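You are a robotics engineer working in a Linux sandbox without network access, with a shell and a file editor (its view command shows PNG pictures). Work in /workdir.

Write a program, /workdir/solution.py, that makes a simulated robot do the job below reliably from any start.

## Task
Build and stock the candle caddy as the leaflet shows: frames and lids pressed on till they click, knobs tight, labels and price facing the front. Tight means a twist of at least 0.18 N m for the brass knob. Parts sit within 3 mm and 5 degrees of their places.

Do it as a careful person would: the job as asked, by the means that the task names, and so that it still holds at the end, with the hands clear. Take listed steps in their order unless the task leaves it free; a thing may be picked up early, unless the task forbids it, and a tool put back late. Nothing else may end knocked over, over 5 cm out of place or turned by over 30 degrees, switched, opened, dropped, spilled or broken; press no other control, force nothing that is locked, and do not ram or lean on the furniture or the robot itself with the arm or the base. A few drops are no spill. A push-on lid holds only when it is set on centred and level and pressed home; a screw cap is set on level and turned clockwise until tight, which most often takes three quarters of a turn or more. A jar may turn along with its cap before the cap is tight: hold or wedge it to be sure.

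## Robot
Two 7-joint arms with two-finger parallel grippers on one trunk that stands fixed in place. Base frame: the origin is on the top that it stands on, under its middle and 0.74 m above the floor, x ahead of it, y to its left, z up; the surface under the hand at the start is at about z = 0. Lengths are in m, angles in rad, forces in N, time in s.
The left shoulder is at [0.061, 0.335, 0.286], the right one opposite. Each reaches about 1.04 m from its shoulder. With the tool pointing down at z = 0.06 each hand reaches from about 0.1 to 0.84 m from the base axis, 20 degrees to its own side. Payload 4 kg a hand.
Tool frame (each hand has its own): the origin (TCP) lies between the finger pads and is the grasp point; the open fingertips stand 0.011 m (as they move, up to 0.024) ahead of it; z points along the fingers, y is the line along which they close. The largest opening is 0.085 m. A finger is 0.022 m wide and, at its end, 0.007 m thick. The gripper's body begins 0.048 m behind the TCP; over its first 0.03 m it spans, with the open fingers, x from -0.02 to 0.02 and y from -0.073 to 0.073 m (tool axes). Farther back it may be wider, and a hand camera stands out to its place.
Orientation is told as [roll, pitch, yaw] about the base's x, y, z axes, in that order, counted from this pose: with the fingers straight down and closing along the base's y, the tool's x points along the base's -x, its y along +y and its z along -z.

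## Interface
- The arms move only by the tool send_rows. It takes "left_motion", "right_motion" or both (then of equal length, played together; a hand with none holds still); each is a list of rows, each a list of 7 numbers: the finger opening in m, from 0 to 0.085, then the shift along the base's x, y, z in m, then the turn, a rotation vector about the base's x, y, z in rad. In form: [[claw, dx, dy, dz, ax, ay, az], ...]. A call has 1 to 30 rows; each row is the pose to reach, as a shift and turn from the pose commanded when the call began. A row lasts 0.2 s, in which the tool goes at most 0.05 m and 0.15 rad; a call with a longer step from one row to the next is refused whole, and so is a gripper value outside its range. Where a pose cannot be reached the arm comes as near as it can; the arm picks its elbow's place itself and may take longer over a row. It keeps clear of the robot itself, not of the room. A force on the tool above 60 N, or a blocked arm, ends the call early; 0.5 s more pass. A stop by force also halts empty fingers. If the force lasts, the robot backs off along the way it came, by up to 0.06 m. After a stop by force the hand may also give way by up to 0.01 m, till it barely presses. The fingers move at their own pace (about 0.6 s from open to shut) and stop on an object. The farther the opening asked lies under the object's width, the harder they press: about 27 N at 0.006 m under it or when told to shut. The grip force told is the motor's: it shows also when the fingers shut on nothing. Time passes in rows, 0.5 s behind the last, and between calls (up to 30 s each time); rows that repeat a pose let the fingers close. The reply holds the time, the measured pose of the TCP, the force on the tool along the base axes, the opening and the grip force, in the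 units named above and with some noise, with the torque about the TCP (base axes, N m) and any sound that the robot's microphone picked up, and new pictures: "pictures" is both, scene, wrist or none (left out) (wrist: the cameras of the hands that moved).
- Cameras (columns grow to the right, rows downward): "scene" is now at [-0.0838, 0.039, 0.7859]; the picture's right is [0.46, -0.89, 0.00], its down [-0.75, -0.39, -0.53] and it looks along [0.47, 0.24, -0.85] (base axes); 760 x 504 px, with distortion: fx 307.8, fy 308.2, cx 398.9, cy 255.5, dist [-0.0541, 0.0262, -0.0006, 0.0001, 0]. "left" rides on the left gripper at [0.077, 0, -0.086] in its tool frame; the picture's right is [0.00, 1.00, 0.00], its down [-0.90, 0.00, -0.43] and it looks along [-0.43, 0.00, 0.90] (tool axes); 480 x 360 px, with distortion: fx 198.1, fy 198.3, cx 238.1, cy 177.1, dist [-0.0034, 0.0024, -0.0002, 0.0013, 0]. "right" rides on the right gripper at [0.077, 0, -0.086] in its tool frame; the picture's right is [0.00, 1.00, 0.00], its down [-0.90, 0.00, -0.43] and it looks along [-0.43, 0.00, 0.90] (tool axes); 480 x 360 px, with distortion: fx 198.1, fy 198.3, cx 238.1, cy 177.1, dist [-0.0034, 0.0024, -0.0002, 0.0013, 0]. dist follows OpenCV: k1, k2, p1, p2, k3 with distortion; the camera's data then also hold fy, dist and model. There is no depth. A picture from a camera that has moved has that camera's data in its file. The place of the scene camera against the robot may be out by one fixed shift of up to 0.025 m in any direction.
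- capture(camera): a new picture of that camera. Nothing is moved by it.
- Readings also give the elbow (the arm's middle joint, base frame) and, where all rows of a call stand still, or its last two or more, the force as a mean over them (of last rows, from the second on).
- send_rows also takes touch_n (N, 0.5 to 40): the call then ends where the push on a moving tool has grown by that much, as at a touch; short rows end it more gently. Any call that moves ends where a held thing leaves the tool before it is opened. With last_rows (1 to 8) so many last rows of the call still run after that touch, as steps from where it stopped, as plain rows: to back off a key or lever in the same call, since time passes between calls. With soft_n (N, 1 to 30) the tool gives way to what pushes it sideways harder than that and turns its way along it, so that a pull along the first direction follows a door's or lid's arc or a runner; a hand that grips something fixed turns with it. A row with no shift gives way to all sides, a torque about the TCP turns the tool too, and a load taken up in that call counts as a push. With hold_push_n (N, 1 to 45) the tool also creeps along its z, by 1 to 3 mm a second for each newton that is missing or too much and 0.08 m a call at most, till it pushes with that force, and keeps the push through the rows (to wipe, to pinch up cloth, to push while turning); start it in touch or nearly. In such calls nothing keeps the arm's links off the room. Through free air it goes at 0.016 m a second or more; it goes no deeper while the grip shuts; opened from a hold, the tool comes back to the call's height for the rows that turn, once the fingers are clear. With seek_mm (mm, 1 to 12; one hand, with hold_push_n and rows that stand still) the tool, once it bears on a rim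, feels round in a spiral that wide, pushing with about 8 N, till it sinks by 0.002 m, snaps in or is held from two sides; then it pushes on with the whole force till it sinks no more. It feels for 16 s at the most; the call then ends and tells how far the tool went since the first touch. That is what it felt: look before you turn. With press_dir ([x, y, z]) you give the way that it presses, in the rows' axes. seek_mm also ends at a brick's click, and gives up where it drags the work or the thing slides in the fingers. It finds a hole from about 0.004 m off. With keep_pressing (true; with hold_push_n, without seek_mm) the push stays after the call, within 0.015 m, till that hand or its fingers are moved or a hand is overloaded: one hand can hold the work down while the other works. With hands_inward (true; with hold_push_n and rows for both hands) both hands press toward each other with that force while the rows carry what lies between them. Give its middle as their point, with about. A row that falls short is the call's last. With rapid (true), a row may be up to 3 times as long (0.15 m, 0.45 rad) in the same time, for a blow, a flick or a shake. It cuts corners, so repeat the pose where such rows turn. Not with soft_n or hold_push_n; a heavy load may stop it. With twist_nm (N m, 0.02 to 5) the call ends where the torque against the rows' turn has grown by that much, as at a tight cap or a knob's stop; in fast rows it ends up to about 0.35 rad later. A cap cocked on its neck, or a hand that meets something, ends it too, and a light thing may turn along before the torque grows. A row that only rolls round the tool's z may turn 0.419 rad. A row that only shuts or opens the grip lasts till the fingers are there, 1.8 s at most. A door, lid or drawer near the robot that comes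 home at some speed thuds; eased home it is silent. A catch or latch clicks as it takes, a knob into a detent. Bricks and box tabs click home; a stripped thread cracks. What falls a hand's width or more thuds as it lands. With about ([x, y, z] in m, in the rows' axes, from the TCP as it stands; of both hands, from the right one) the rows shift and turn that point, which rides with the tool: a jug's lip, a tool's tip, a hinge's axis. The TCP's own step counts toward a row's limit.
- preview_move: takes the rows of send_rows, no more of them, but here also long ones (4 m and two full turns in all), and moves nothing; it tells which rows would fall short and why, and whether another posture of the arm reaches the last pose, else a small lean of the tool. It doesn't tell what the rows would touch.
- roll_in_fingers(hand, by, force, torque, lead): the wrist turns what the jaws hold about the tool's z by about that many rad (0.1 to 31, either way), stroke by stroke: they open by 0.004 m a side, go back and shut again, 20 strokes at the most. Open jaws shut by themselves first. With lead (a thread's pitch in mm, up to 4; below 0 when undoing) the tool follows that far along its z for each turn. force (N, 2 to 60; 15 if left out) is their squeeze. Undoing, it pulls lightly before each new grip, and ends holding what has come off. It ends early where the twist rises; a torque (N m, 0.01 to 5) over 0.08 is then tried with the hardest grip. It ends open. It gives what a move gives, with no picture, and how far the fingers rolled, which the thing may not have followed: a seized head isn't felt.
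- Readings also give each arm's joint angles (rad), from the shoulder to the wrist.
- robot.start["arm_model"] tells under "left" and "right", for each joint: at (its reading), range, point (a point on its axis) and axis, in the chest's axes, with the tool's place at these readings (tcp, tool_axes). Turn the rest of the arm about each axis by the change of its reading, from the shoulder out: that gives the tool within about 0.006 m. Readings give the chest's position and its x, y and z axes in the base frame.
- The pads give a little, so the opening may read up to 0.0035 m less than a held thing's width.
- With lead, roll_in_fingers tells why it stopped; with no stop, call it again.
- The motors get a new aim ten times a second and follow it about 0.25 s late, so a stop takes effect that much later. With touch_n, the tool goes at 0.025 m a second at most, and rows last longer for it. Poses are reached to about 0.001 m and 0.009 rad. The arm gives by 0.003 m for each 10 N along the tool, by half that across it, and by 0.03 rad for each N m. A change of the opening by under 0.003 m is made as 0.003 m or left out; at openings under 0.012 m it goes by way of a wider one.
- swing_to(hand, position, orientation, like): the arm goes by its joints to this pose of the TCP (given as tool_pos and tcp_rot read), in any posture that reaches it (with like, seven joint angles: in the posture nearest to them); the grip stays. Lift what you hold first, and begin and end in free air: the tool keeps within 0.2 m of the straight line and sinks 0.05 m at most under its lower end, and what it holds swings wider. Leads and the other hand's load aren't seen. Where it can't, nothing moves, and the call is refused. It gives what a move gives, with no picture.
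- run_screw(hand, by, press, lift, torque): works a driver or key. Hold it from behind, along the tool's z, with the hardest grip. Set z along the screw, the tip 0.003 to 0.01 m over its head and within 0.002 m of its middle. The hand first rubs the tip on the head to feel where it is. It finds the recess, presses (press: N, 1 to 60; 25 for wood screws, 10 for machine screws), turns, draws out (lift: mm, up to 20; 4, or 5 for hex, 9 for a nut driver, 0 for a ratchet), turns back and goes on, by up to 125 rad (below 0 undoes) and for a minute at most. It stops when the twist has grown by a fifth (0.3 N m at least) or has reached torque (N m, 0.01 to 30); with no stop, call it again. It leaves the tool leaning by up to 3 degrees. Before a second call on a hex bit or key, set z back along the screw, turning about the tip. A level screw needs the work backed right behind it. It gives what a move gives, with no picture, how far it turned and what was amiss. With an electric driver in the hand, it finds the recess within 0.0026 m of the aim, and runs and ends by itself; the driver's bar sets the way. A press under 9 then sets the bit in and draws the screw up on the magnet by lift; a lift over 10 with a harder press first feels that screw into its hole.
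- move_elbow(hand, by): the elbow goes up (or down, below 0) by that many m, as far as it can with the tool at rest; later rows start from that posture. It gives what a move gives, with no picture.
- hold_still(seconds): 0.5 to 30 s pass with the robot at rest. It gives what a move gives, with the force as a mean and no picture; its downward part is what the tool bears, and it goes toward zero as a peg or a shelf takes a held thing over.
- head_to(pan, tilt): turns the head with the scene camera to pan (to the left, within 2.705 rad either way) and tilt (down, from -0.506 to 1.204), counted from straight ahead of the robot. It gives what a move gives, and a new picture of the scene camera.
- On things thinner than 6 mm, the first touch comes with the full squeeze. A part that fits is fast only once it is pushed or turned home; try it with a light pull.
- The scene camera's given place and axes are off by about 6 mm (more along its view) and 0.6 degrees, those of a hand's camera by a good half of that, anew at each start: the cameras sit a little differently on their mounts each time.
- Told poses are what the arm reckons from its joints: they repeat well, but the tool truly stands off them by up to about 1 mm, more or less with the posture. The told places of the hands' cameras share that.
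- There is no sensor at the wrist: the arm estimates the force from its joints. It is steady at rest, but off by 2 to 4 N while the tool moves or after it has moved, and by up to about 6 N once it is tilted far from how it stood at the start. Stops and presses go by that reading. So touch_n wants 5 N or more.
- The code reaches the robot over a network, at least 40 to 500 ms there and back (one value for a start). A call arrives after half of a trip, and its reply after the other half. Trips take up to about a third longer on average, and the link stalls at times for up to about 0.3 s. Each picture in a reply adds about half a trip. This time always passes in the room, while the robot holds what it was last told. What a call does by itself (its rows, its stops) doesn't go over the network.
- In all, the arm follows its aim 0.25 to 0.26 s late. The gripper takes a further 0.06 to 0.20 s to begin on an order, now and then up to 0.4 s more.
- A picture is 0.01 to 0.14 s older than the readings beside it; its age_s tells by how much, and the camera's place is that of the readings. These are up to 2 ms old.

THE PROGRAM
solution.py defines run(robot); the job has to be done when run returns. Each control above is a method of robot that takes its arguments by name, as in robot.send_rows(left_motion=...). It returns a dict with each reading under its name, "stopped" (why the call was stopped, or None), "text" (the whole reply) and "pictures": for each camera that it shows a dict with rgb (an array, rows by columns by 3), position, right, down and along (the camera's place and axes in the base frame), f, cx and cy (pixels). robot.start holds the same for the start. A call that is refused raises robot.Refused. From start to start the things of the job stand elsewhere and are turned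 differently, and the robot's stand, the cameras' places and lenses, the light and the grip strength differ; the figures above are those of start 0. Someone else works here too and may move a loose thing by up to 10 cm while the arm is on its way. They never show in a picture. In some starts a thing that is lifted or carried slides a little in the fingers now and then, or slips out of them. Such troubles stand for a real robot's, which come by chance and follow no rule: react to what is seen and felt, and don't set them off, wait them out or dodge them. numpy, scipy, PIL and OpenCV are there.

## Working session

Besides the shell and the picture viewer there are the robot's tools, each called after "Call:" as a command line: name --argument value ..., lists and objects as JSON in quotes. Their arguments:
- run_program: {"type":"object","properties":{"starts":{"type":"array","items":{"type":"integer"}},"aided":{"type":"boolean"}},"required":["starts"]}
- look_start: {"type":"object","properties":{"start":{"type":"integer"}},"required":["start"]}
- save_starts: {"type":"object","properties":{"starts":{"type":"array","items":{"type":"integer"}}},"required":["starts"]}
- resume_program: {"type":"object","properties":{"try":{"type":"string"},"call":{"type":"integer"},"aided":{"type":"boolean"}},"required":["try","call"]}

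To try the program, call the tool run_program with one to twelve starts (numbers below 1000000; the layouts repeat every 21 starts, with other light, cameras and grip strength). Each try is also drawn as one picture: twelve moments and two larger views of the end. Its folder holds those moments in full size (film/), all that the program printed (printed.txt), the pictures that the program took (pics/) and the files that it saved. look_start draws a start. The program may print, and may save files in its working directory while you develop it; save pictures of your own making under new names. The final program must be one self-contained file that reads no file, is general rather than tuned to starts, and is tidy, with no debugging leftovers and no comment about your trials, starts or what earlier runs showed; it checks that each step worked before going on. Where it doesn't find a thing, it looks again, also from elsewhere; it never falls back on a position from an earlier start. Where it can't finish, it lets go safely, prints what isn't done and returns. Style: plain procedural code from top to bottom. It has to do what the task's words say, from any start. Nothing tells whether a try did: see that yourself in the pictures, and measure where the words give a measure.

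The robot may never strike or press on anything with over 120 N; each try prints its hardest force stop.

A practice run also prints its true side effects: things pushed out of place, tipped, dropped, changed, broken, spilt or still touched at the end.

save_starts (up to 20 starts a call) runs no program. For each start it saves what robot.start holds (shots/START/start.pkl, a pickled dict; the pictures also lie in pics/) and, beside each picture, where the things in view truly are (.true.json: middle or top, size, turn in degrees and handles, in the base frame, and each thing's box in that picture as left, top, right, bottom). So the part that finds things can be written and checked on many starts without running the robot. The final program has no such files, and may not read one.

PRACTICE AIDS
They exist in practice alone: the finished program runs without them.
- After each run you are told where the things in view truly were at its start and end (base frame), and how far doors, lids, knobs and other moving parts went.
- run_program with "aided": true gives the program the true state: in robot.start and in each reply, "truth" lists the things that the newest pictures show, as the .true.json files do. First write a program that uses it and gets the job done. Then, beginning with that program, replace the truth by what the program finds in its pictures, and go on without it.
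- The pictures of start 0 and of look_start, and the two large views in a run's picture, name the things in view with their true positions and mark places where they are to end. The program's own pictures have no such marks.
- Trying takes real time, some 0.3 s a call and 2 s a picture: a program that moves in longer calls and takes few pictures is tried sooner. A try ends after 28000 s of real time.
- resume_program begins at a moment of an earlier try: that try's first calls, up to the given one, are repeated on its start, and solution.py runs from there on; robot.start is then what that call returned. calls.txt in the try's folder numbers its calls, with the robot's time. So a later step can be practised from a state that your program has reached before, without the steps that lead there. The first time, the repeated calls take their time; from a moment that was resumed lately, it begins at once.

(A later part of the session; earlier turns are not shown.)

```bash
cd /workdir; cat src/30_arms*
```

```text
# ---------------------------------------------------------------- moving the arms

HANDS = ("left", "right")
MIRROR = {"left": 1, "right": -1}
UPPER_ARM, FOREARM, WRIST_TO_TOOL = 0.42, 0.314, 0.31
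OPEN = 0.085
CLEAR_HEIGHT = 0.38                    # a hand this high passes over everything on the table
WALL = -0.37                           # hands and elbows stay to the left of this
TOUCH = 6
ROWS = 21                              # in one call


def call(control, **arguments):
    """Uses one of the robot's controls and keeps its readings."""
    try:
        reply = getattr(state["robot"], control)(**arguments)
    except state["robot"].Refused as refusal:
        raise Mishap(f"{control} was refused: {refusal}") from None
    state["readings"].update(reply)
    state["heard"] += str(reply.get("heard", ""))
    load = state["load"]
    if load:
        put(load["thing"], tool(load["hand"]) @ load["held"])
    return reply


def put(thing, pose):
    """Notes a thing's new pose; what stands in or on it goes along."""
    for other in state["things"]:
        if other["support"] is thing:
            put(other, pose @ inverse(thing["pose"]) @ other["pose"])
    thing["pose"] = pose


def other_hand(hand):
    return HANDS[hand == "left"]


def reading(hand, name):
    return np.array(state["readings"][hand + "_" + name], float)


def tool(hand):
    return frame(reading(hand, "tool_pos"), Rotation.from_euler("xyz", reading(hand, "tcp_rot")).as_matrix() @ DOWN)


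def pointing(at, heading, lean=0.0):
    """A tool pose with the camera on the side of heading; the hand leans to that side by lean."""
    return frame(at, turn(z=heading + PI) @ turn(y=-lean) @ DOWN)


def heading_of(pose):
    return np.arctan2(pose[1, 0], pose[0, 0])


def wrist_of(hand, pose):
    """Where the wrist is at a tool pose, counted from the shoulder."""
    return pose[:3, 3] - WRIST_TO_TOOL * pose[:3, 2] - state["shoulder"][hand]


def barred(hand, pose):
    """Whether a pose brings the hand too near the wall or the other arm, or lies where it has been held up."""
    points = apply(pose, [(0, 0, -0.08), (0, 0, -WRIST_TO_TOOL), (0.07, 0, -0.1)])
    room = np.linalg.norm((points - state["shoulder"][other_hand(hand)])[:, :2], axis=1)
    return points[:, 1].min() < WALL or (room < (0.135, 0.135, 0.11)).any() or any(
        hand == which and distance(pose, stop) < 0.03 and np.linalg.norm(turn_between(pose, stop)) < 0.15
        for which, stop in state["stops"])


def posture(hand, pose):
    """The joint angles for a tool pose with the elbow up, or None if that is out of easy reach."""
    wrist = wrist_of(hand, pose)
    reach = np.linalg.norm(wrist)
    if not 0.255 < reach < 0.712 or barred(hand, pose):
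        return None
    bearing = np.arctan2(wrist[1], wrist[0])
    elbow = np.arccos((reach ** 2 - UPPER_ARM ** 2 - FOREARM ** 2) / (2 * UPPER_ARM * FOREARM))
    slope = np.arccos(wrist[2] / reach) + np.arccos((reach ** 2 + FOREARM ** 2 - UPPER_ARM ** 2) / (2 * reach * FOREARM))
    local = (turn(z=bearing) @ turn(y=slope)).T @ pose[:3, :3]
    twist, bend = np.arctan2(local[1, 2], local[0, 2]), np.arccos(local[2, 2])
    roll = np.arctan2(-local[2, 1], local[2, 0])
    if not (0.25 < bend < 1.95 and abs(roll) < 2.85 and abs(twist) < PI / 2):
        return None
    bent = turn(z=bearing) @ turn(y=slope - elbow) @ (0, 0, UPPER_ARM)
    if state["shoulder"][hand][1] + bent[1] < WALL:
        return None
    if wrist[2] < 0.1:
        links = [rod((0, 0, 0), bent, 0.095, "unknown"), rod(bent, wrist, 0.085, "unknown")]
        if gaps_to(links, state["tall"] - state["shoulder"][hand]).min(initial=1) < 0:
            return None
    return np.array([-MIRROR[hand] * bearing, slope - elbow, 0, elbow, MIRROR[hand] * twist, bend, MIRROR[hand] * roll])


def cramped(hand):
    """Whether an arm has wound itself so far out of its easy posture that a joint would soon be at its end."""
    easy = posture(hand, tool(hand))
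    return easy is None or (np.abs(reading(hand, "joint angles") - easy)[[0, 2, 6]] > (1.7, 2, 1)).any()


def play(hand, poses, **options):
    """Sends the tool through poses, one row each. Returns why it stopped, if it did, and by how far it fell short."""
    aim = state["aim"][hand]
    rows = [[float(v) for v in (state["gap"][hand], *(pose[:3, 3] - aim[:3, 3]), *turn_between(aim, pose))]
            for pose in poses]
    stopped = call("send_rows", **{hand + "_motion": rows}, **options)["stopped"]
    now = tool(hand)
    state["aim"][hand] = now if stopped or difference(now, poses[-1]) > 0.0015 else poses[-1]
    return stopped, difference(now, poses[-1])


def back_out(hand, poses):
    """Takes a hand that has been held up among some poses a little way back through them, and bars that place."""
    reached = int(np.argmin([difference(tool(hand), pose) for pose in poses]))
    if not cramped(hand):
        state["stops"].append((hand, poses[min(reached + 1, len(poses) - 1)]))
    way = poses[max(0, reached - 5):max(1, reached)][::-1]
    play(hand, (line(tool(hand), way[0]) + way[1:])[:ROWS])


def follow(hand, poses, gap=None, slack=0.02, **options):
    """Moves the tool through poses. Returns whether a touch ended the move."""
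    state["gap"][hand], start = state["gap"][hand] if gap is None else gap, state["aim"][hand]
    for first in range(0, len(poses), ROWS):
        stopped, miss = play(hand, poses[first:first + ROWS], **options)
        if state["load"] and not holding():
            raise Mishap(f"the {state['load']['thing']['kind']} has slipped out")
        if stopped and "touch_n" in options and "blocked" not in stopped:
            return True
        if (stopped or miss > slack) and "hold_push_n" not in options:
            back_out(hand, [start] + poses[:first + ROWS])
            raise Mishap(stopped or f"the {hand} hand fell short")
    return False


def load_of(hand):
    return state["load"] if state["load"] and state["load"]["hand"] == hand else None


def holding():
    load = state["load"]
    return bool(load) and reading(load["hand"], "finger_gap") > load["width"] - 0.004


def line(start, goal, step=0.04):
    """Poses on the straight way from start to goal."""
    rotation = turn_between(start, goal)
    count = int(max(distance(start, goal) / step, np.linalg.norm(rotation) / 0.13)) + 1
    return [frame(start[:3, 3] + share * (goal[:3, 3] - start[:3, 3]), turn(*(share * rotation)) @ start[:3, :3])
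            for share in np.arange(1, count + 1) / count]


def glide(hand, goal, step=0.04, **options):
    return follow(hand, line(state["aim"][hand], goal, step), **options)


def settle(hand, goal, within, point=(0, 0, 0)):
    """Trims what the arm misses goal by, as it shows at a point that rides with the tool."""
    for _ in range(3):
        miss, twist = apply(goal, point) - apply(tool(hand), point), turn_between(tool(hand), goal)
        twist *= np.linalg.norm(twist) > 0.007
        if np.linalg.norm(miss[:2]) < within and not twist.any():
            break
        aim = state["aim"][hand]
        axes = turn(*(0.8 * twist)) @ aim[:3, :3]
        glide(hand, frame(apply(aim, point) + 0.8 * miss - axes @ point, axes))


def lower(hand, goal, **options):
    """Goes level to above goal and then down to it."""
    aim = state["aim"][hand]
    over = above(goal, max(0, aim[2, 3] - goal[2, 3]))
    return follow(hand, line(aim, over) + line(over, goal, 0.02), **options)


def rise(hand, by):
    glide(hand, above(state["aim"][hand], by), 0.02)


def set_gap(hand, gap):
    """Opens or shuts the fingers; returns the opening that they come to."""
    follow(hand, [state["aim"][hand]], gap)
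    return float(reading(hand, "finger_gap"))


def polar(hand, pose):
    """Radius, bearing and height of a tool pose round its shoulder, and its roll, pitch and yaw."""
    x, y, _ = pose[:3, 3] - state["shoulder"][hand]
    angles = Rotation.from_matrix(pose[:3, :3] @ DOWN).as_euler("xyz")
    joints = posture(hand, pose)
    roll = (reading(hand, "joint angles") if joints is None else joints)[6] * MIRROR[hand]
    middle = np.arctan2(y, x) - PI - roll
    return np.array([np.hypot(x, y), np.arctan2(y, x), pose[2, 3], *angles[:2], middle + wrap(angles[2] - middle)])


def pose_at(hand, corner):
    radius, bearing, height, *angles = corner
    at = state["shoulder"][hand][:2] + radius * np.array([np.cos(bearing), np.sin(bearing)])
    return frame((*at, height), Rotation.from_euler("xyz", angles).as_matrix() @ DOWN)


def arc(hand, corners):
    """Poses along a path given by polar corners."""
    poses = []
    for a, b in zip(corners, corners[1:]):
        length = np.linalg.norm((b - a)[:3] * (1, max(a[0], b[0]), 1))
        count = int(np.ceil(max(length / 0.04, np.linalg.norm((b - a)[3:]) / 0.12) - 0.01))
        poses += [pose_at(hand, corner) for corner in np.linspace(a, b, count + 1)[1:]]
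    return poses


def rests_on(thing, other):
    """Whether a thing is the other, or stands in or on it."""
    return thing is not None and (thing is other or rests_on(thing["support"], other))


def obstacles(but=None):
    """Points on the fixtures and on all things but one and what that carries."""
    return np.vstack([state["fixtures"]] + [apply(thing["pose"], SURFACES[thing["kind"]])
                                            for thing in state["things"] if not rests_on(thing, but)])


def corners_of(solids):
    return np.vstack([apply(solid["pose"], CORNERS * solid["half"]) for solid in solids])


def over_table(solids, pose):
    return apply(pose, corners_of(solids))[:, 2].min()


def clearance(solids, pose, points):
    """The room between points and solids that ride on a tool at pose."""
    local, corners = apply(inverse(pose), points), corners_of(solids)
    close = np.all((local > corners.min(0) - 0.05) & (local < corners.max(0) + 0.05), axis=1)
    return gaps_to(solids, local[close]).min(initial=0.05)


def moving_solids(hand, load):
    """A hand and what it holds, in the tool's frame."""
    if not load:
        return hand_solids(state["gap"][hand])
    box = BOUNDS[load["thing"]["kind"]]
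    return hand_solids(load["width"]) + [dict(box, pose=load["held"] @ box["pose"])]


def detours(a, b):
    """Corners between two polar ones: first plain ways up, round and down, then ways picked at random."""
    lowest = max(a[2], b[2])
    for margin in (0.03, 0.015):
        for height in np.arange(lowest, 0.56, 0.03):
            for most, least in ((1, 0), (0.52, 0.28), (0.42, 0.36), (0.3, 0.2)):
                yield margin, [np.r_[np.clip(end[0], least, most), end[1], height, end[3:]] for end in (a, b)]
    chance = np.random.default_rng(0)
    for _ in range(600):
        up, down = (end + chance.uniform(-1, 1, 6) * (0.08, 0.1, 0, 0, 0, 0) * chance.integers(2)
                    + (0, 0, chance.uniform(0, 0.25), 0, 0, 0) for end in (a, b))
        via = a + (b - a) * chance.uniform(size=6)
        via[[0, 2]] = chance.uniform(0.25, 0.62), lowest + chance.uniform(0, 0.2)
        yield 0.015, [up, via, down]


def route(hand, start, goal, load=None):
    """A clear way from start to goal for a hand and its load, or None."""
    solids, points = moving_solids(hand, load), obstacles(load and load["thing"])
    a, b = polar(hand, start), polar(hand, goal)

    def room_at(pose):
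        return min(clearance(solids, pose, points), over_table(solids, pose))

    rooms = [room_at(start), room_at(goal)]
    for margin, corners in detours(a, b):
        poses = arc(hand, [a, *corners, b])
        joints = [posture(hand, pose) for pose in poses[2:]]
        if any(angles is None for angles in joints) or np.abs(np.diff(joints, axis=0)).max(initial=0) > 1:
            continue
        if all(room_at(pose) > min([margin] + [
                room - 0.002 + 0.15 * apart(pose, end) for room, end in zip(rooms, (start, goal))]) for pose in poses):
            return poses or [goal]
    return None


def swing(hand, goal):
    """Lifts a hand clear and takes it by its joints to a high pose, with the elbow up."""
    aim = state["aim"][hand]
    if aim[2, 3] < CLEAR_HEIGHT - 0.01:
        now = polar(hand, aim)
        clear = pose_at(hand, np.r_[np.clip(now[0], 0.25, 0.45), now[1], CLEAR_HEIGHT, now[3:]])
        straight_up = line(aim, above(aim, CLEAR_HEIGHT - aim[2, 3]))
        follow(hand, route(hand, aim, clear, load_of(hand)) or straight_up, slack=np.inf)
    stopped = call("swing_to", hand=hand, position=goal[:3, 3].tolist(), like=posture(hand, goal).tolist(),
                   orientation=Rotation.from_matrix(goal[:3, :3] @ DOWN).as_euler("xyz").tolist())["stopped"]
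    state["aim"][hand] = tool(hand)
    if stopped:
        raise Mishap(stopped)


def park(hand):
    """Raises an arm out of the other's way."""
    if hand not in state["parked"]:
        bearing = 0.0 if hand == "right" else 1.0
        at = state["shoulder"][hand][:2] + 0.36 * np.array([np.cos(bearing), np.sin(bearing)])
        swing(hand, pointing((*at, 0.66), bearing, -0.6))
        state["parked"].add(hand)


def mind_elbow(hand):
    """Raises an elbow that has drifted aside; the farther the arm is stretched, the sooner."""
    wrist = wrist_of(hand, tool(hand))
    aside = (reading(hand, "elbow") - state["shoulder"][hand]) @ unit(np.cross(wrist, (0, 0, 1)))
    if abs(aside) > np.interp(np.linalg.norm(wrist), (0.55, 0.7), (0.14, 0.07)):
        call("move_elbow", hand=hand, by=0.2)


def set_out(hand, goal):
    """Returns a clear way to goal; the hand is swung above it first if it is parked, cramped or boxed in."""
    afresh = hand in state["parked"] or (cramped(hand) and not state["load"])
    poses = None if afresh else route(hand, state["aim"][hand], goal, state["load"])
    if poses is None and (cramped(hand) or not state["load"]):
        end = polar(hand, goal)
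        high = pose_at(hand, np.r_[np.clip(end[0], 0.3, 0.42), end[1], max(end[2], CLEAR_HEIGHT), 0, 0, end[5]])
        state["parked"].discard(hand)
        swing(hand, pointing(high[:3, 3], end[1]) if posture(hand, high) is None else high)
        poses = route(hand, state["aim"][hand], goal, state["load"])
    if poses is None:
        raise Mishap(f"the {hand} hand has no clear way")
    return poses


def travel(hand, goal, gap=None):
    """Takes a hand to goal, clear of everything, while the other is parked."""
    park(other_hand(hand))
    state["gap"][hand] = state["gap"][hand] if gap is None else gap
    poses, may_restart = set_out(hand, goal), not state["load"]
    while poses:
        stretched = any(np.linalg.norm(wrist_of(hand, pose)) > 0.62 for pose in poses[:ROWS])
        count = 7 if stretched else ROWS
        follow(hand, poses[:count])
        mind_elbow(hand)
        poses = poses[count:]
        if may_restart and cramped(hand):
            poses, may_restart = set_out(hand, goal), False
```

```bash
cd /workdir; cat src/40_fit* src/45_pose*; cat dev/drop.py tmp/_d.py
```

```text
# ---------------------------------------------------------------- fitting shapes to pictures

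CORNERS = np.array([(x, y, z) for x in (-1, 1) for y in (-1, 1) for z in (-1, 1)], float)
SWELL = -0.1                           # pixels by which dark things seem larger


def project(view, points, camera=None):
    """Pixels of base-frame points."""
    q = apply(inverse(view["camera"] if camera is None else camera), points)
    depth = np.maximum(q[..., 2], 1e-3)
    x, y = np.clip(q[..., 0] / depth, -2, 2), np.clip(q[..., 1] / depth, -2, 2)
    k1, k2, p1, p2, k3 = view["dist"]
    r2 = x * x + y * y
    gain = 1 + r2 * (k1 + r2 * (k2 + r2 * k3))
    lens = view["lens"]
    return np.stack([lens[0, 0] * (x * gain + 2 * p1 * x * y + p2 * (r2 + 2 * x * x)) + lens[0, 2],
                     lens[1, 1] * (y * gain + p1 * (r2 + 2 * y * y) + 2 * p2 * x * y) + lens[1, 2]], -1)


def rays_of(view, pixels):
    flat = cv2.undistortPoints(pixels.reshape(-1, 1, 2).astype(float), view["lens"], view["dist"])[:, 0]
    return unit(np.column_stack([flat, np.ones(len(flat))]) @ view["camera"][:3, :3].T)


def in_picture(view, pixels, margin):
    rows, columns = view["rgb"].shape[:2]
    return np.all((pixels > margin) & (pixels < np.array([columns, rows]) - 1 - margin), -1)


def sample(picture, pixels):
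    """The picture's values at a 2-d array of pixels."""
    pixels = pixels.astype(np.float32)
    return cv2.remap(picture, pixels[..., 0], pixels[..., 1], cv2.INTER_CUBIC, borderMode=cv2.BORDER_REPLICATE)


def round_span(origin, rays, radius):
    a = rays[:, 0] ** 2 + rays[:, 1] ** 2
    b = rays[:, :2] @ origin[:2]
    square = b * b - a * (origin[:2] @ origin[:2] - radius ** 2)
    root = np.sqrt(np.where(square > 0, square, np.nan))
    return (-b - root) / a, (-b + root) / a


def cast(view, scene, pixels):
    """Paint and distance of the first solid behind each pixel. A scene is a list of (solids, pose)."""
    flat = pixels.reshape(-1, 2)
    rays, eye = rays_of(view, flat), view["camera"][:3, 3]
    paint, depth = np.zeros(len(flat), int), np.full(len(flat), np.inf)
    for solids, pose in scene:
        poses = pose @ np.array([solid["pose"] for solid in solids])
        halves = np.array([solid["half"] for solid in solids])
        outlines = project(view, np.einsum("sij,skj->ski", poses[:, :3, :3], halves[:, None] * CORNERS)
                           + poses[:, None, :3, 3])
        for solid, place, low, high in zip(solids, poses, outlines.min(1) - 4, outlines.max(1) + 4):
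            some = np.flatnonzero((flat[:, 0] > low[0]) & (flat[:, 0] < high[0])
                                  & (flat[:, 1] > low[1]) & (flat[:, 1] < high[1]))
            if len(some) == 0:
                continue
            origin, local = (eye - place[:3, 3]) @ place[:3, :3], rays[some] @ place[:3, :3] + 1e-12
            a, b = (-solid["half"] - origin) / local, (solid["half"] - origin) / local
            enter, leave = np.minimum(a, b).max(1), np.maximum(a, b).min(1)
            if solid["round"]:
                a, b = round_span(origin, local, solid["half"][0])
                enter, leave = np.maximum(enter, a), np.minimum(leave, b)
            if "arc" in solid:
                in_front = -(origin[1] + a * local[:, 1]) > solid["half"][0] * np.cos(solid["arc"])
                enter = np.where((enter == a) & in_front, enter, np.inf)
            if solid["bore"]:
                a, b = round_span(origin, local, solid["bore"])
                enter = np.where((enter > a) & (enter < b), b, enter)
            hit = (enter < leave) & (enter > 0) & (enter < depth[some])
            paint[some[hit]], depth[some[hit]] = solid["paint"], enter[hit]
    return paint.reshape(pixels.shape[:-1]), depth.reshape(pixels.shape[:-1])


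def edges_of(solid, eye, focal):
    """Points on a solid's edges (in shares of its half sizes), their directions, and a wire's half width."""
    half, points, directions = solid["half"], [], []
    pixel = np.linalg.norm(eye) / focal
    spacing = 2.5 * pixel

    def line(through, axis):
        count = int(max(1, 2 * half[axis] / spacing))
        along = np.tile(np.array(through, float), (count, 1))
        along[:, axis] = (np.arange(count) + 0.5) * 2 / count - 1
        points.append(along)
        directions.append(np.tile(np.eye(3)[axis], (count, 1)))

    if "arc" in solid:
        angles = np.linspace(-0.9, 0.9, int(2 * solid["arc"] * half[0] / spacing) + 2) * solid["arc"]
        x, y = np.sin(angles), -np.cos(angles)
        for side in SIDES:
            points.append(np.column_stack([x, y, np.full(len(x), side)]))
            directions.append(np.column_stack([-y, x, np.zeros(len(x))]))
            line((side * np.sin(solid["arc"]), -np.cos(solid["arc"]), 0), 2)
    elif solid["round"]:
        for radius in (r for r in (half[0], solid["bore"]) if r > 2 * pixel):
            angles = np.linspace(0, 2 * PI, int(max(10, 2 * PI * radius / spacing)), endpoint=False)
            x, y = np.cos(angles), np.sin(angles)
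            for end in (-1, 1):
                points.append(np.column_stack([x * radius / half[0], y * radius / half[0], np.full(len(x), end)]))
                directions.append(np.column_stack([-y, x, np.zeros(len(x))]))
        for side in (-1, 1):
            angle = np.arctan2(eye[1], eye[0]) + side * np.arccos(min(1, half[0] / np.hypot(*eye[:2])))
            line((np.cos(angle), np.sin(angle), 0), 2)
    else:
        for axis in range(3):
            for corner in CORNERS[CORNERS[:, axis] > 0]:
                line(corner, axis)
    steps = sum(map(len, points))
    if solid["round"] and half[0] < min(2.5 * pixel, half[2]):
        line((0, 0, 0), 2)
    points = np.vstack(points)
    return points, np.vstack(directions), np.where(np.arange(len(points)) < steps, 0.0, half[0])


def expected_edges(view, solids, pose, others):
    """The places where a part should show a clear step of colour, or a thin wire, in a view."""
    eye, focal = view["camera"][:3, 3], view["lens"][0, 0]
    parts = []
    for index, solid in enumerate(solids):
        shares, directions, wire = edges_of(solid, apply(inverse(pose @ solid["pose"]), eye), focal)
        parts.append((apply(solid["pose"], shares * solid["half"]), directions @ solid["pose"][:3, :3].T, wire,
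                      shares, np.full(len(wire), index)))
    points, directions, wire, shares, owner = (np.concatenate(column) for column in zip(*parts))
    world = apply(pose, points)
    pixels = project(view, world)
    along = project(view, apply(pose, points + 1e-4 * directions)) - pixels
    away = np.linalg.norm(world - eye, axis=1)
    scene = [(solids, pose)] + others
    keep = np.flatnonzero(in_picture(view, pixels, 5) & (np.linalg.norm(along, axis=1) * away > 2e-5 * focal))
    if len(keep):
        keep = keep[cast(view, scene, pixels[keep])[1] > away[keep] - 0.0005 - 4 * wire[keep]]
    if len(keep) == 0:
        return None
    normal = unit(along[keep])[:, ::-1] * (1, -1)
    width = np.linalg.norm(project(view, world[keep] + wire[keep, None] * unit(
        np.cross(directions[keep] @ pose[:3, :3].T, world[keep] - eye))) - pixels[keep], axis=1)
    steps = np.array([-3.0, -2.0, -1.0, -0.1, 0.1, 1.0, 2.0, 3.0])
    offsets = steps + np.sign(steps) * 1.15 * width[:, None]
    paint = cast(view, scene, pixels[keep, None] + offsets[..., None] * normal[:, None])[0]
    own = np.array([solid["paint"] for solid in solids])[owner[keep]]
    before, after = paint[:, 0], np.where(width > 0, own, paint[:, -1])
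    contrast = COLOURS[after] - COLOURS[before]
    clean = (paint[:, :4] == paint[:, :1]).all(1) & (paint[:, 4:] == paint[:, -1:]).all(1)
    clean &= np.where(width > 0, paint[:, 0] == paint[:, -1], True) & (paint != PAINT_INDEX["unknown"]).all(1)
    light = np.minimum(COLOURS[before].sum(1), COLOURS[after].sum(1)) > 1.3
    contrast -= light[:, None] * contrast.mean(1, keepdims=True)       # shade is as dark as these: go by hue
    clean &= np.linalg.norm(contrast, axis=1) > np.where(light, 0.15, 0.3)
    if not clean.any():
        return None
    keep = keep[clean]
    return {"points": points[keep], "pixels": pixels[keep], "normal": normal[clean], "width": width[clean],
            "contrast": contrast[clean], "shares": shares[keep], "owner": owner[keep]}


def find_edges(view, edges, reach):
    """Searches across each expected edge; adds where the picture has it and whether it was there."""
    offsets = np.arange(-reach - 4, reach + 4.1, 0.5)
    normal = edges["normal"]
    across = edges["pixels"][:, None] + offsets[None, :, None] * normal[:, None]
    along = (normal[:, ::-1] * (1, -1))[:, None]
    colours = sum(sample(view["rgb"], across + side * along) for side in (-0.8, 0, 0.8)) / 3
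    profile = np.einsum("nkc,nc->nk", colours, edges["contrast"]) / (edges["contrast"] ** 2).sum(1)[:, None]
    step = 7 * gaussian_filter1d(profile, 1.6, axis=1, order=1, mode="nearest")
    ridge = -22 * gaussian_filter1d(profile, 2.6, axis=1, order=2, mode="nearest")
    response = np.where(edges["width"][:, None] > 0, ridge, step)
    peaks = (response >= np.roll(response, 1, 1)) & (response > np.roll(response, -1, 1)) & (np.abs(offsets) <= reach)
    merit = np.where(peaks, np.minimum(response, 0.7) * (1 - 0.5 * (offsets / reach) ** 2), 0)
    best, rows = np.clip(merit.argmax(1), 1, len(offsets) - 2), np.arange(len(normal))
    left, middle, right = (response[rows, best + k] for k in (-1, 0, 1))
    found = (merit.max(1) > 0) & (middle > 0.18)
    offset = offsets[best] + 0.25 * (left - right) / np.minimum(left - 2 * middle + right, -1e-6)
    offset = np.where(found, offset, 0)
    return dict(edges, found=found, target=edges["pixels"] + offset[:, None] * normal,
                swell=np.where(edges["width"] > 0, 0, np.sign(edges["contrast"].sum(1).round(3))))


def misses(view, edges, pose, swell, camera=None):
    """Pixels by which the found edges lie off the part's; dark things seem larger by swell."""
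    pixels = project(view, apply(pose, edges["points"]), camera)
    return ((edges["target"] - pixels) * edges["normal"]).sum(1) - swell * edges["swell"]



FIXED = 1e-5                           # the spread of what is known


def nudge(change):
    return frame(change[:3], turn(*change[3:]))


def solve(residuals, change, spread, scale, worth=60):
    """Robust least squares for a small change, whose parts are expected within their spread.

    Neighbouring edges err alike, so all residuals together count as worth independent ones."""
    for _ in range(4):
        misfit = residuals(change)
        slopes = np.column_stack([(residuals(change + step) - misfit) / 1e-5 for step in 1e-5 * np.eye(len(change))])
        weights = min(1, worth / len(misfit)) / (scale ** 2 + misfit ** 2) / (1 + (misfit / (3 * scale)) ** 2)
        change = change - np.linalg.solve((slopes.T * weights) @ slopes + np.diag(spread ** -2.0),
                                          (slopes.T * weights) @ misfit + change / spread ** 2)
    return change


def fast_in(thing, other):
    return thing["support"] is other and thing.get("fast", False)


def surroundings(view, thing):
    """What may hide a thing in a view, or lie behind it."""
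    near = [other for other in state["things"] if other is not thing and not fast_in(other, thing) and (
        in_picture(view, project(view, apply(other["pose"], SURFACES[other["kind"]][::20])), -20).any())]
    return [(hand_solids(view["gap"]), view["tool"])] + [(SHAPES[other["kind"]], other["pose"]) for other in near]


def solids_of(thing):
    """A thing's shape as far as it is known, with its label and with the parts that are fast in it."""
    solids, colour = SHAPES[thing["kind"]], thing["kind"].split()[0]
    if family(thing["kind"]) == "candle" and is_tipped(thing["pose"]):
        solids = solids[:2] + [disc(0, 0, (0, 0.0476), 0.0235, colour)]
    elif family(thing["kind"]) == "candle" and thing.get("front"):
        solids = solids + label(colour)
    return solids + [dict(solid, pose=inverse(thing["pose"]) @ other["pose"] @ solid["pose"])
                     for other in state["things"] if fast_in(other, thing) for solid in SHAPES[other["kind"]]]


def fit(views, thing, spread, pivot, change):
    """Moves a thing's pose onto the edges in views, by about spread along and round the pivot's axes.

    Begins at a guessed change. Returns the pose, the share of the expected edges that are there, and their number."""
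    rest, solids = inverse(pivot) @ thing["pose"], solids_of(thing)
    spread, scenes = np.array(spread), [surroundings(view, thing) for view in views]
    if is_round(thing["kind"]) and abs(thing["pose"][2, 2]) > 0.95:
        spread[5] = FIXED
    for reach in (5, 3, 2):
        expected = [expected_edges(view, solids, pivot @ nudge(change) @ rest, scene) for view, scene in zip(views, scenes)]
        edges = [(view, find_edges(view, some, reach)) for view, some in zip(views, expected) if some]
        found = np.concatenate([np.zeros(0, bool)] + [some["found"] for _, some in edges])
        if found.sum() < 8:
            return thing["pose"], 0.0, 0

        def misfits(c):
            return np.concatenate([misses(view, some, pivot @ nudge(c) @ rest, SWELL) for view, some in edges])[found]

        change = solve(misfits, change, spread, reach / 6)
    count = (np.abs(misfits(change)) < 0.8).sum()
    return pivot @ nudge(change) @ rest, count / len(found), count


def take_view(hand):
    """A picture from a hand's camera at rest, with the table's colour as white."""
    call("hold_still", seconds=0.5)
    picture = call("capture", camera=hand)["pictures"][hand]
    u, _, v = np.linalg.svd(np.column_stack([picture[axis] for axis in ("right", "down", "along")]))
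    told = frame(picture["position"], u @ v)
    view = {"rgb": np.array(picture["rgb"], np.float32), "told": told, "camera": told @ state["mount"][hand],
            "tool": tool(hand), "gap": float(reading(hand, "finger_gap")), "dist": np.array(picture["dist"], float),
            "lens": np.array([[picture["f"], 0, picture["cx"]], [0, picture["fy"], picture["cy"]], [0, 0, 1]], float)}
    return whiten(view)


def whiten(view):
    rows, columns = view["rgb"].shape[:2]
    pixels = np.stack(np.meshgrid(np.arange(0, columns, 6), np.arange(0, rows, 6)), -1).reshape(-1, 2)
    rays, eye = rays_of(view, pixels), view["camera"][:3, 3]
    x, y, _ = (eye - rays * eye[2] / np.minimum(rays[:, 2:], -1e-3)).T
    table = (x > 0.05) & (x < 0.6) & (y > -0.3) & (y < 0.78)
    colours = view["rgb"][pixels[:, 1], pixels[:, 0]][table | (table.mean() < 0.15)]
    brightness = colours.sum(1)
    return dict(view, rgb=view["rgb"] / np.median(colours[brightness >= np.percentile(brightness, 78)], axis=0))

# ---- practice only: lets go of each part once, to try the recoveries
_D={'rng':None,'armed':None}
@_wrapf('follow')
def _fo(inner,hand,poses,gap=None,slack=0.02,**o):
    a=_D['armed']; load=state['load']; callers=[f.name for f in _tb.extract_stack()]
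    if a and load and load['thing'] is a[0] and (('fetch' in callers and 'rise' in callers) if a[1]=='lift' else ('set_down' in callers and 'travel' in callers)):
        _D['armed']=None; n=max(1,int(round(a[2]*len(poses))))
        if a[1]=='lift': poses=line(state['aim'][hand],above(state['aim'][hand],a[2]*(poses[-1][2,3]-state['aim'][hand][2,3])),0.02); n=len(poses)
        inner(hand,poses[:n],gap,slack,**o)
        g=state['gap'][hand]; state['load']=None; _L('>>> DROP',load['thing']['kind'],a[1],round(a[2],2),_pp(load['thing']['pose']))
        inner(hand,[state['aim'][hand]],min(OPEN,load['width']+0.006)); call('hold_still',seconds=0.5); inner(hand,[state['aim'][hand]],g); state['load']=load
        if not holding(): raise Mishap(f"the {load['thing']['kind']} has slipped out")
        _L('>>> still held'); return False
    return inner(hand,poses,gap,slack,**o)
def _experiment(robot):
    begin(robot); rng=np.random.default_rng(int(abs(robot.start['left_tool_pos'][0]*1e4+robot.start['right_tool_pos'][1]*1e5))+SEED)
    done={}; out=[]
    persist(survey)
    done["base"] = state["base"] = next(thing for thing in state["things"] if thing["kind"] == "base")
    for hand in HANDS[::-1]: persist(calibrate, hand, done["base"])
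    for name, kind, support, at in STEPS:
        if name not in WANT or support not in done or any(n not in done for n in NEEDS.get(name,())): continue
        try:
            if kind == "tier": persist(make_room)
            part = easiest(kind, done[support]["pose"] @ frame(at), done.values())
            if rng.uniform()<WANT[name]: _D['armed']=(part,*(('lift',rng.uniform(0.3,1)) if rng.uniform()<LIFT else ('carry',rng.uniform(0.05,0.8))))
            persist(install, part, done[support], frame(at)); done[name] = part
        except Exception as m:
            out.append(name); _L('>>> FAILED',name,m)
            for t in state['things']: t['lost']=False
            try: withdraw()
            except Exception: pass
    print('FAILED',out); withdraw()
def print(*a,_p=print,**k):
    if not str(a[:1]).startswith("('Trying"): _p(*a,**k)
import warnings; warnings.simplefilter('ignore')
NEEDS={'upper tier':('left frame','right frame'),'handle bar':('left frame','right frame'),'left knob':('handle bar',),'right knob':('handle bar',)}
SEED=0; LIFT=0.6
WANT={'middle lower candle':0,'middle lower lid':1,'left frame':0,'right frame':1,'handle bar':1,'price sign':1}
```

```bash
cd /workdir; cat tmp/lost.py; echo -----; cat tmp/ex.py; echo -----; cat dev/eng.py; echo ----; cat tmp/setup.py; echo; cat dev/res.sh; ls runs | tail -14
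```

```text
exec(open('tmp/setup.py').read())
# lost.py run:start:call ... : the first search views after a call, cropped round the lost thing's last place
ims=[]
for a in sys.argv[1:]:
    run,s,call=map(int,a.split(':'))
    V,H=runlog(run,s); h=[h for h in H if h['call']>call][0]; t=h['full'][h['index']]; P=t['pose'][:3,3]*(1,1,0)
    for r in [v for v in V if v['call']>call][:int(os.environ.get('N',1))]:
        v=runview(run,s,r['call']); x,y=project(v,P).astype(int); im=cv2.copyMakeBorder(np.clip(v['rgb']*200,0,255).astype(np.uint8),200,200,200,200,0); B=int(os.environ.get('B',70))
        ims.append(cv2.resize(im[y+200-B:y+200+B,x+200-B:x+200+B],(300,300),interpolation=cv2.INTER_CUBIC))
cv2.imwrite('tmp/o.png',grid(ims,5)[...,::-1])
-----
exec(open('tmp/setup.py').read())
# ex.py run:start:call ... : crops of the three views of the examine that ended at call
ims=[]
for a in sys.argv[1:]:
    run,s,call=map(int,a.split(':'))
    V,H=runlog(run,s); h=[h for h in H if 'guesses' in h and h['call']>=call][0]
    P=middle_of(h['full'][h['index']]['kind'],h['guesses'][0])[:3,3]
    for r in [v for v in V if v['call']<=h['call']][-3:]:
        v=runview(run,s,r['call']); x,y=project(v,P).astype(int); im=cv2.copyMakeBorder(np.clip(v['rgb']*200,0,255).astype(np.uint8),200,200,200,200,0); B=int(os.environ.get('B',40))
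        ims.append(cv2.resize(im[y+200-B:y+200+B,x+200-B:x+200+B],(200,200),interpolation=cv2.INTER_CUBIC))
cv2.imwrite('tmp/o.png',grid(ims,6)[...,::-1])
-----
from scipy.optimize import least_squares
import glob,json,pickle,os
_root='/workdir/src/'
for _f in sorted(glob.glob(_root+'*.py')):
    exec(compile(open(_f).read(),_f,'exec'),globals())
np.set_printoptions(precision=4,suppress=True,linewidth=170)
CAM_IN_TOOL=frame((0.077,0,-0.086),np.array([[0,1,0],[-0.9029,0,-0.4298],[-0.4298,0,0.9029]]).T)
def loadview(f,mount=None,gap=0.085):
    f=f[:-4] if f.endswith('.png') else f
    c=json.load(open(f+'.json')); rgb=cv2.imread(f+'.png')[:,:,::-1].astype(np.float32)
    A=np.array([c['right'],c['down'],c['along']]).T;U,_,Vt=np.linalg.svd(A)
    told=frame(c['position'],U@Vt)
    g=rgb.sum(2); white=np.median(rgb[g>np.percentile(g,70)],0)
    v=dict(rgb=rgb/white,raw=rgb,told=told,camera=told,lens=np.array([[c['f'],0,c['cx']],[0,c['fy'],c['cy']],[0,0,1]]),dist=np.array(c['dist'],float),gap=gap,name=f)
    v['tool']=told@inverse(CAM_IN_TOOL)
    if mount is not None: v['camera']=told@frame(mount[:3],turn(*mount[3:]))
    return v
def overlay(view,edges_list,sc=3,gamma=0.7):
    im=(255*np.clip(view['rgb']*0.9,0,1)**gamma).astype(np.uint8)[:,:,::-1]
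    im=cv2.resize(im,None,fx=sc,fy=sc,interpolation=cv2.INTER_CUBIC)
    for e in edges_list:
        if e is None: continue
        for i,p in enumerate(e['pixels']):
            q=tuple(int(round(x)) for x in (p+0.5)*sc-0.5)
            ok='found' in e and e['found'][i]
            cv2.circle(im,q,1,((0,255,0) if np.linalg.norm(e['target'][i]-p)<0.6 else (0,200,255)) if ok else (0,0,255),-1)
    return im
def wireframe(view,scene,sc=3,gamma=0.6):
    H,W=view['rgb'].shape[:2]
    im=(255*np.clip(view['rgb']*0.9,0,1)**gamma).astype(np.uint8)[:,:,::-1]
    im=cv2.resize(im,None,fx=sc,fy=sc,interpolation=cv2.INTER_CUBIC)
    for solids,pose in scene:
        for s in solids:
            sh,d,w=edges_of(s,apply(inverse(pose@s['pose']),view['camera'][:3,3]),view['lens'][0,0]*1.5)
            P=apply(pose@s['pose'],sh*s['half']);px=project(view,P)
            ok=in_picture(view,px,0)
            if not ok.any(): continue
            P,px,w=P[ok],px[ok],w[ok]
            vis=cast(view,scene,px)[1]>np.linalg.norm(P-view['camera'][:3,3],axis=1)-0.0005-4*w
            for p in px[vis]:
                q=np.round((p+0.5)*sc-0.5).astype(int); im[q[1],q[0]]=(0,0,255)
    return im
def ortho(view,pose,nx,ny,res):
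    u,v=np.meshgrid((np.arange(nx)-(nx-1)/2)*res,-(np.arange(ny)-(ny-1)/2)*res)
    im=sample(view['rgb'],project(view,apply(pose,np.stack([u,v,0*u],-1))))
    return (255*np.clip(im*0.9,0,1)**0.6).astype(np.uint8)[:,:,::-1].copy()
def ruler(im,res,step=0.01):
    H,W=im.shape[:2]
    for t in np.arange(-0.3,0.3,step):
        x=int(round(t/res+(W-1)/2));y=int(round(t/res+(H-1)/2));big=abs(round(t/step))%5==0
        cv2.line(im,(x,0),(x,14 if big else 6),(0,0,255));cv2.line(im,(0,y),(14 if big else 6,y),(0,0,255))
    return im
def finger_tip(gap): return 0.011+0.013*(1-(gap/0.085)**2.3)
def grip0(gap):
    tip=finger_tip(gap);g=gap/2
    s=[block((-0.04,0.04),(-0.045,0.045),(-0.09,-0.066),'unknown'),block((-0.021,0.021),(-0.075,0.075),(-0.09,-0.046),'unknown')]
    for k in(-1,1):
        s+=[block((-0.013,0.013),(k*(g-0.001),k*(g+0.017)),(tip-0.04,tip+0.002),'unknown'),block((-0.022,0.022),(k*(g-0.012),k*(g+0.04)),(-0.05,tip-0.034),'unknown')]
    return s
def geofit(views,make,par,poses,free,mount,fitmount=False,reaches=(6,3,2,2),others=lambda v:[],full=False,which=None):
    """par: dict of geometry; poses: list of [x,y,yaw,(z)] ; which: pose index per view"""
    which=which or [0]*len(views)
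    x=np.r_[mount,-0.1,np.ravel(poses),[par[k] for k in free]]; L=len(poses[0]); n=len(poses)*L
    def unpack(x):
        p=dict(par);p.update(zip(free,x[7+n:]))
        Ps=[frame((a[0],a[1],a[3] if L>3 else 0),(turn(a[4],a[5],0) if L>4 else np.eye(3))@turn(z=a[2])) for a in x[7:7+n].reshape(-1,L)]
        return frame(x[:3],turn(*x[3:6])),x[6],Ps,make(p),p
    x0=x.copy()
    for reach in reaches:
        M,sw,Ps,S,p=unpack(x);E=[]
        for v,w in zip(views,which):
            v['camera']=v['told']@M
            e=expected_edges(v,S,Ps[w],[(hand_solids(v['gap']),v['tool'])]+others(v)); E.append(e and find_edges(v,e,reach))
        def res(x):
            M,sw,Ps,S,p=unpack(x);out=[]
            PO=np.array([s['pose'] for s in S]);HA=np.array([s['half'] for s in S])
            for v,e,w in zip(views,E,which):
                if e is None: continue
                o=e['owner'];loc=e['shares']*HA[o];BO=np.array([s['bore'] for s in S])[o];rad=np.hypot(*e['shares'][:,:2].T);inn=(BO>0)&(rad<0.999)
                loc[inn,:2]=e['shares'][inn,:2]/rad[inn,None]*BO[inn,None];pts=np.einsum('nij,nj->ni',PO[o,:3,:3],loc)+PO[o,:3,3]
                out.append(misses(v,dict(e,points=pts),Ps[w],sw,v['told']@M)[e['found']])
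            out.append((x[:6]-x0[:6])*(10 if fitmount else 1e6)); out.append((x[7+n:]-x0[7+n:])*100); out.append([(x[6]+0.1)*1e4]); out.append(x[7:7+n]-x0[7:7+n])
            return np.concatenate(out)
        r=least_squares(res,x,loss='soft_l1',f_scale=reach/8,x_scale=1e-3,max_nfev=25);x=r.x
    M,sw,Ps,S,p=unpack(x)
    print('mount',x[:6],'swell',round(x[6],3),'poses',x[7:7+n],'mad',np.median(np.abs(r.fun)),len(r.fun))
    print({k:round(float(p[k])*1000,2) for k in free})
    for v in views: v['camera']=v['told']@M
    return x[:6],Ps,S,p,E

def crop(v,scene,P,w=480,h=480,sc=6,gamma=1.0):
    x,y=(project(v,np.array(P,float))*sc).astype(int); im=cv2.copyMakeBorder(wireframe(v,scene,sc,gamma),h,h,w,w,0); return im[y+h//2:y+h//2+h,x+w//2:x+w//2+w]

NAMES={'caddy base':'base','upper tier':'tier','wooden handle bar':'bar','small brown candle':'brown candle','small green candle':'green candle','chalk price sign':'sign','end frame':'frame','brass knob':'knob','small candle lid':'lid'}
def truth_things(s):
    T=[]
    seen=set()
    for f in sorted(glob.glob(f'/workdir/shots/{s%21}/pics/*.true.json')):
        for t in json.load(open(f))['things']:
            if t['name'] not in NAMES: continue
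            key=(t['name'],tuple(t['centre']))
            if key in seen: continue
            seen.add(key)
            k=NAMES[t['name']]; P=upright(*t['centre'][:2],t['foot_top_z'][0],np.radians(t['yaw']))
            if k=='base': P=P@frame((0,0.007,0))
            T.append(dict(kind=k,pose=P))
            if k=='sign': T.append(dict(kind='stand',pose=P@frame((0,0,-0.006))))
    F=[t['pose'] for t in T if t['kind']=='frame']
    if len(F)==2: T.append(dict(kind='rack',pose=upright(*(F[0][:2,3]+F[1][:2,3])/2,0,yaw_of(F[0]))))
    return T
def survey_views(s,run='018'):
    return [loadview(f) for f in sorted(glob.glob(f'/workdir/runs/{run}_start{s}/pics/*left.png'))[1:6]]

def rundir(run,s): return f'/workdir/runs/{int(run):03d}_start{s}'
_cache={}
def runlog(run,s):
    if (run,s) not in _cache: _cache[run,s]=pickle.load(open(rundir(run,s)+'/views.pkl','rb'))
    return _cache[run,s]
def runview(run,s,call):
    """the view taken at a call; sets state['things'] as they were believed then"""
    V,H=runlog(run,s); r=[v for v in V if v['call']==call][0]
    F=sorted((f for f in glob.glob(rundir(run,s)+'/pics/*.png') if not os.path.basename(f).startswith('000')),key=lambda f:int(os.path.basename(f).split('_')[0]))
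    v=loadview(F[[x is r for x in V].index(True)])
    v=whiten(dict(v,rgb=v['raw'],camera=r['camera'],tool=r['tool'],gap=r['gap'],truth=r['truth'],load=r['load'],call=call))
    state['things']=[dict(kind=k,pose=P,support=None) for k,P in r['things']]
    return v
def runfits(run,s,call): return [h for h in runlog(run,s)[1] if h['call']==call]
def fitpic(v,thing,pose,sc=3,box=None):
    e=expected_edges(v,solids_of(thing),pose,surroundings(v,thing)); e=e and find_edges(v,e,2)
    im=overlay(v,[e],sc)
    if box:
        px=project(v,apply(pose,SURFACES[thing['kind']]).mean(0)); x,y=(px*sc).astype(int); im=cv2.copyMakeBorder(im,box*3,box*3,box*3,box*3,0); x=int(np.clip(x,0,480*sc));y=int(np.clip(y,0,360*sc)); im=im[y+box*3-box//2:y+box*3+box//2,x+box*3-box//2:x+box*3+box//2]
    return im
def runfit(run,s,call,k=-1):
    """view, thing and record of the k-th fit at a call, with state['things'] as they were"""
    v=runview(run,s,call); h=runfits(run,s,call)[k]; state['things']=pickle.loads(pickle.dumps(h['full']))
    return v,state['things'][h['index']],h
def grid(ims,cols):
    ims=ims+[0*ims[0]]*(-len(ims)%cols); return np.vstack([np.hstack(ims[i:i+cols]) for i in range(0,len(ims),cols)])
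----
exec(open('dev/eng.py').read())
import time,sys,pickle
class R: pass
def setup(s):
    r=R(); r.start=pickle.load(open(f'shots/{s}/start.pkl','rb')); begin(r)
    T=truth_things(s)
    for t in T: t['support']=None
    for t in T:
        if t['kind']=='frame': t['support']=[x for x in T if x['kind']=='rack'][0]
        if t['kind']=='sign': t['support']=[x for x in T if x['kind']=='stand'][0]
    rng=np.random.default_rng(s); state['things']=T
    for k,n,lo,hi in(('lid',5,(0.36,-0.2),(0.56,0.0)),('brown candle',3,(0.25,0.5),(0.45,0.68)),('green candle',2,(0.25,0.5),(0.45,0.68))):
        while sum(t['kind']==k for t in T)<n:
            P=upright(*rng.uniform(lo,hi),0,0)
            if gaps_to([BOUNDS[k]],apply(inverse(P),obstacles())).min()>0.02: T.append(dict(kind=k,pose=P,support=None))
    fence_off(); state['base']=[t for t in T if t['kind']=='base'][0]
    state['parked']={'right'}
    return T

#!/bin/bash
# res.sh run:start:statecall[:resumecall[:upto[:lost]]] ... : build for resume_program (spec chosen by robot time)
cd /workdir
python3 - "$@" <<'P'
import sys,base64
S=[]
for spec in sys.argv[1:]:
    r,s,c,rc,up,lost=(spec.split(':')+['']*3)[:6]; rc=rc or c
    d=f'runs/{int(r):03d}_start{s}'
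    t=[float(l.split()[1]) for l in open(d+'/calls.txt') if l.split()[0]==rc][0]
    S.append((t,int(rc),int(up) if up else None,bool(lost),base64.b64encode(open(f'{d}/states/{c}.pkl','rb').read())))
open('tmp/_res.py','w').write(f"\n_SPECS={S!r}\n"+open('dev/resume.py').read())
P
dev/mk.sh log tmp/_res.py
036_start56
036_start58
038_start63
038_start64
038_start65
038_start66
038_start67
038_start68
038_start69
038_start70
038_start71
038_start72
038_start73
038_start75
```

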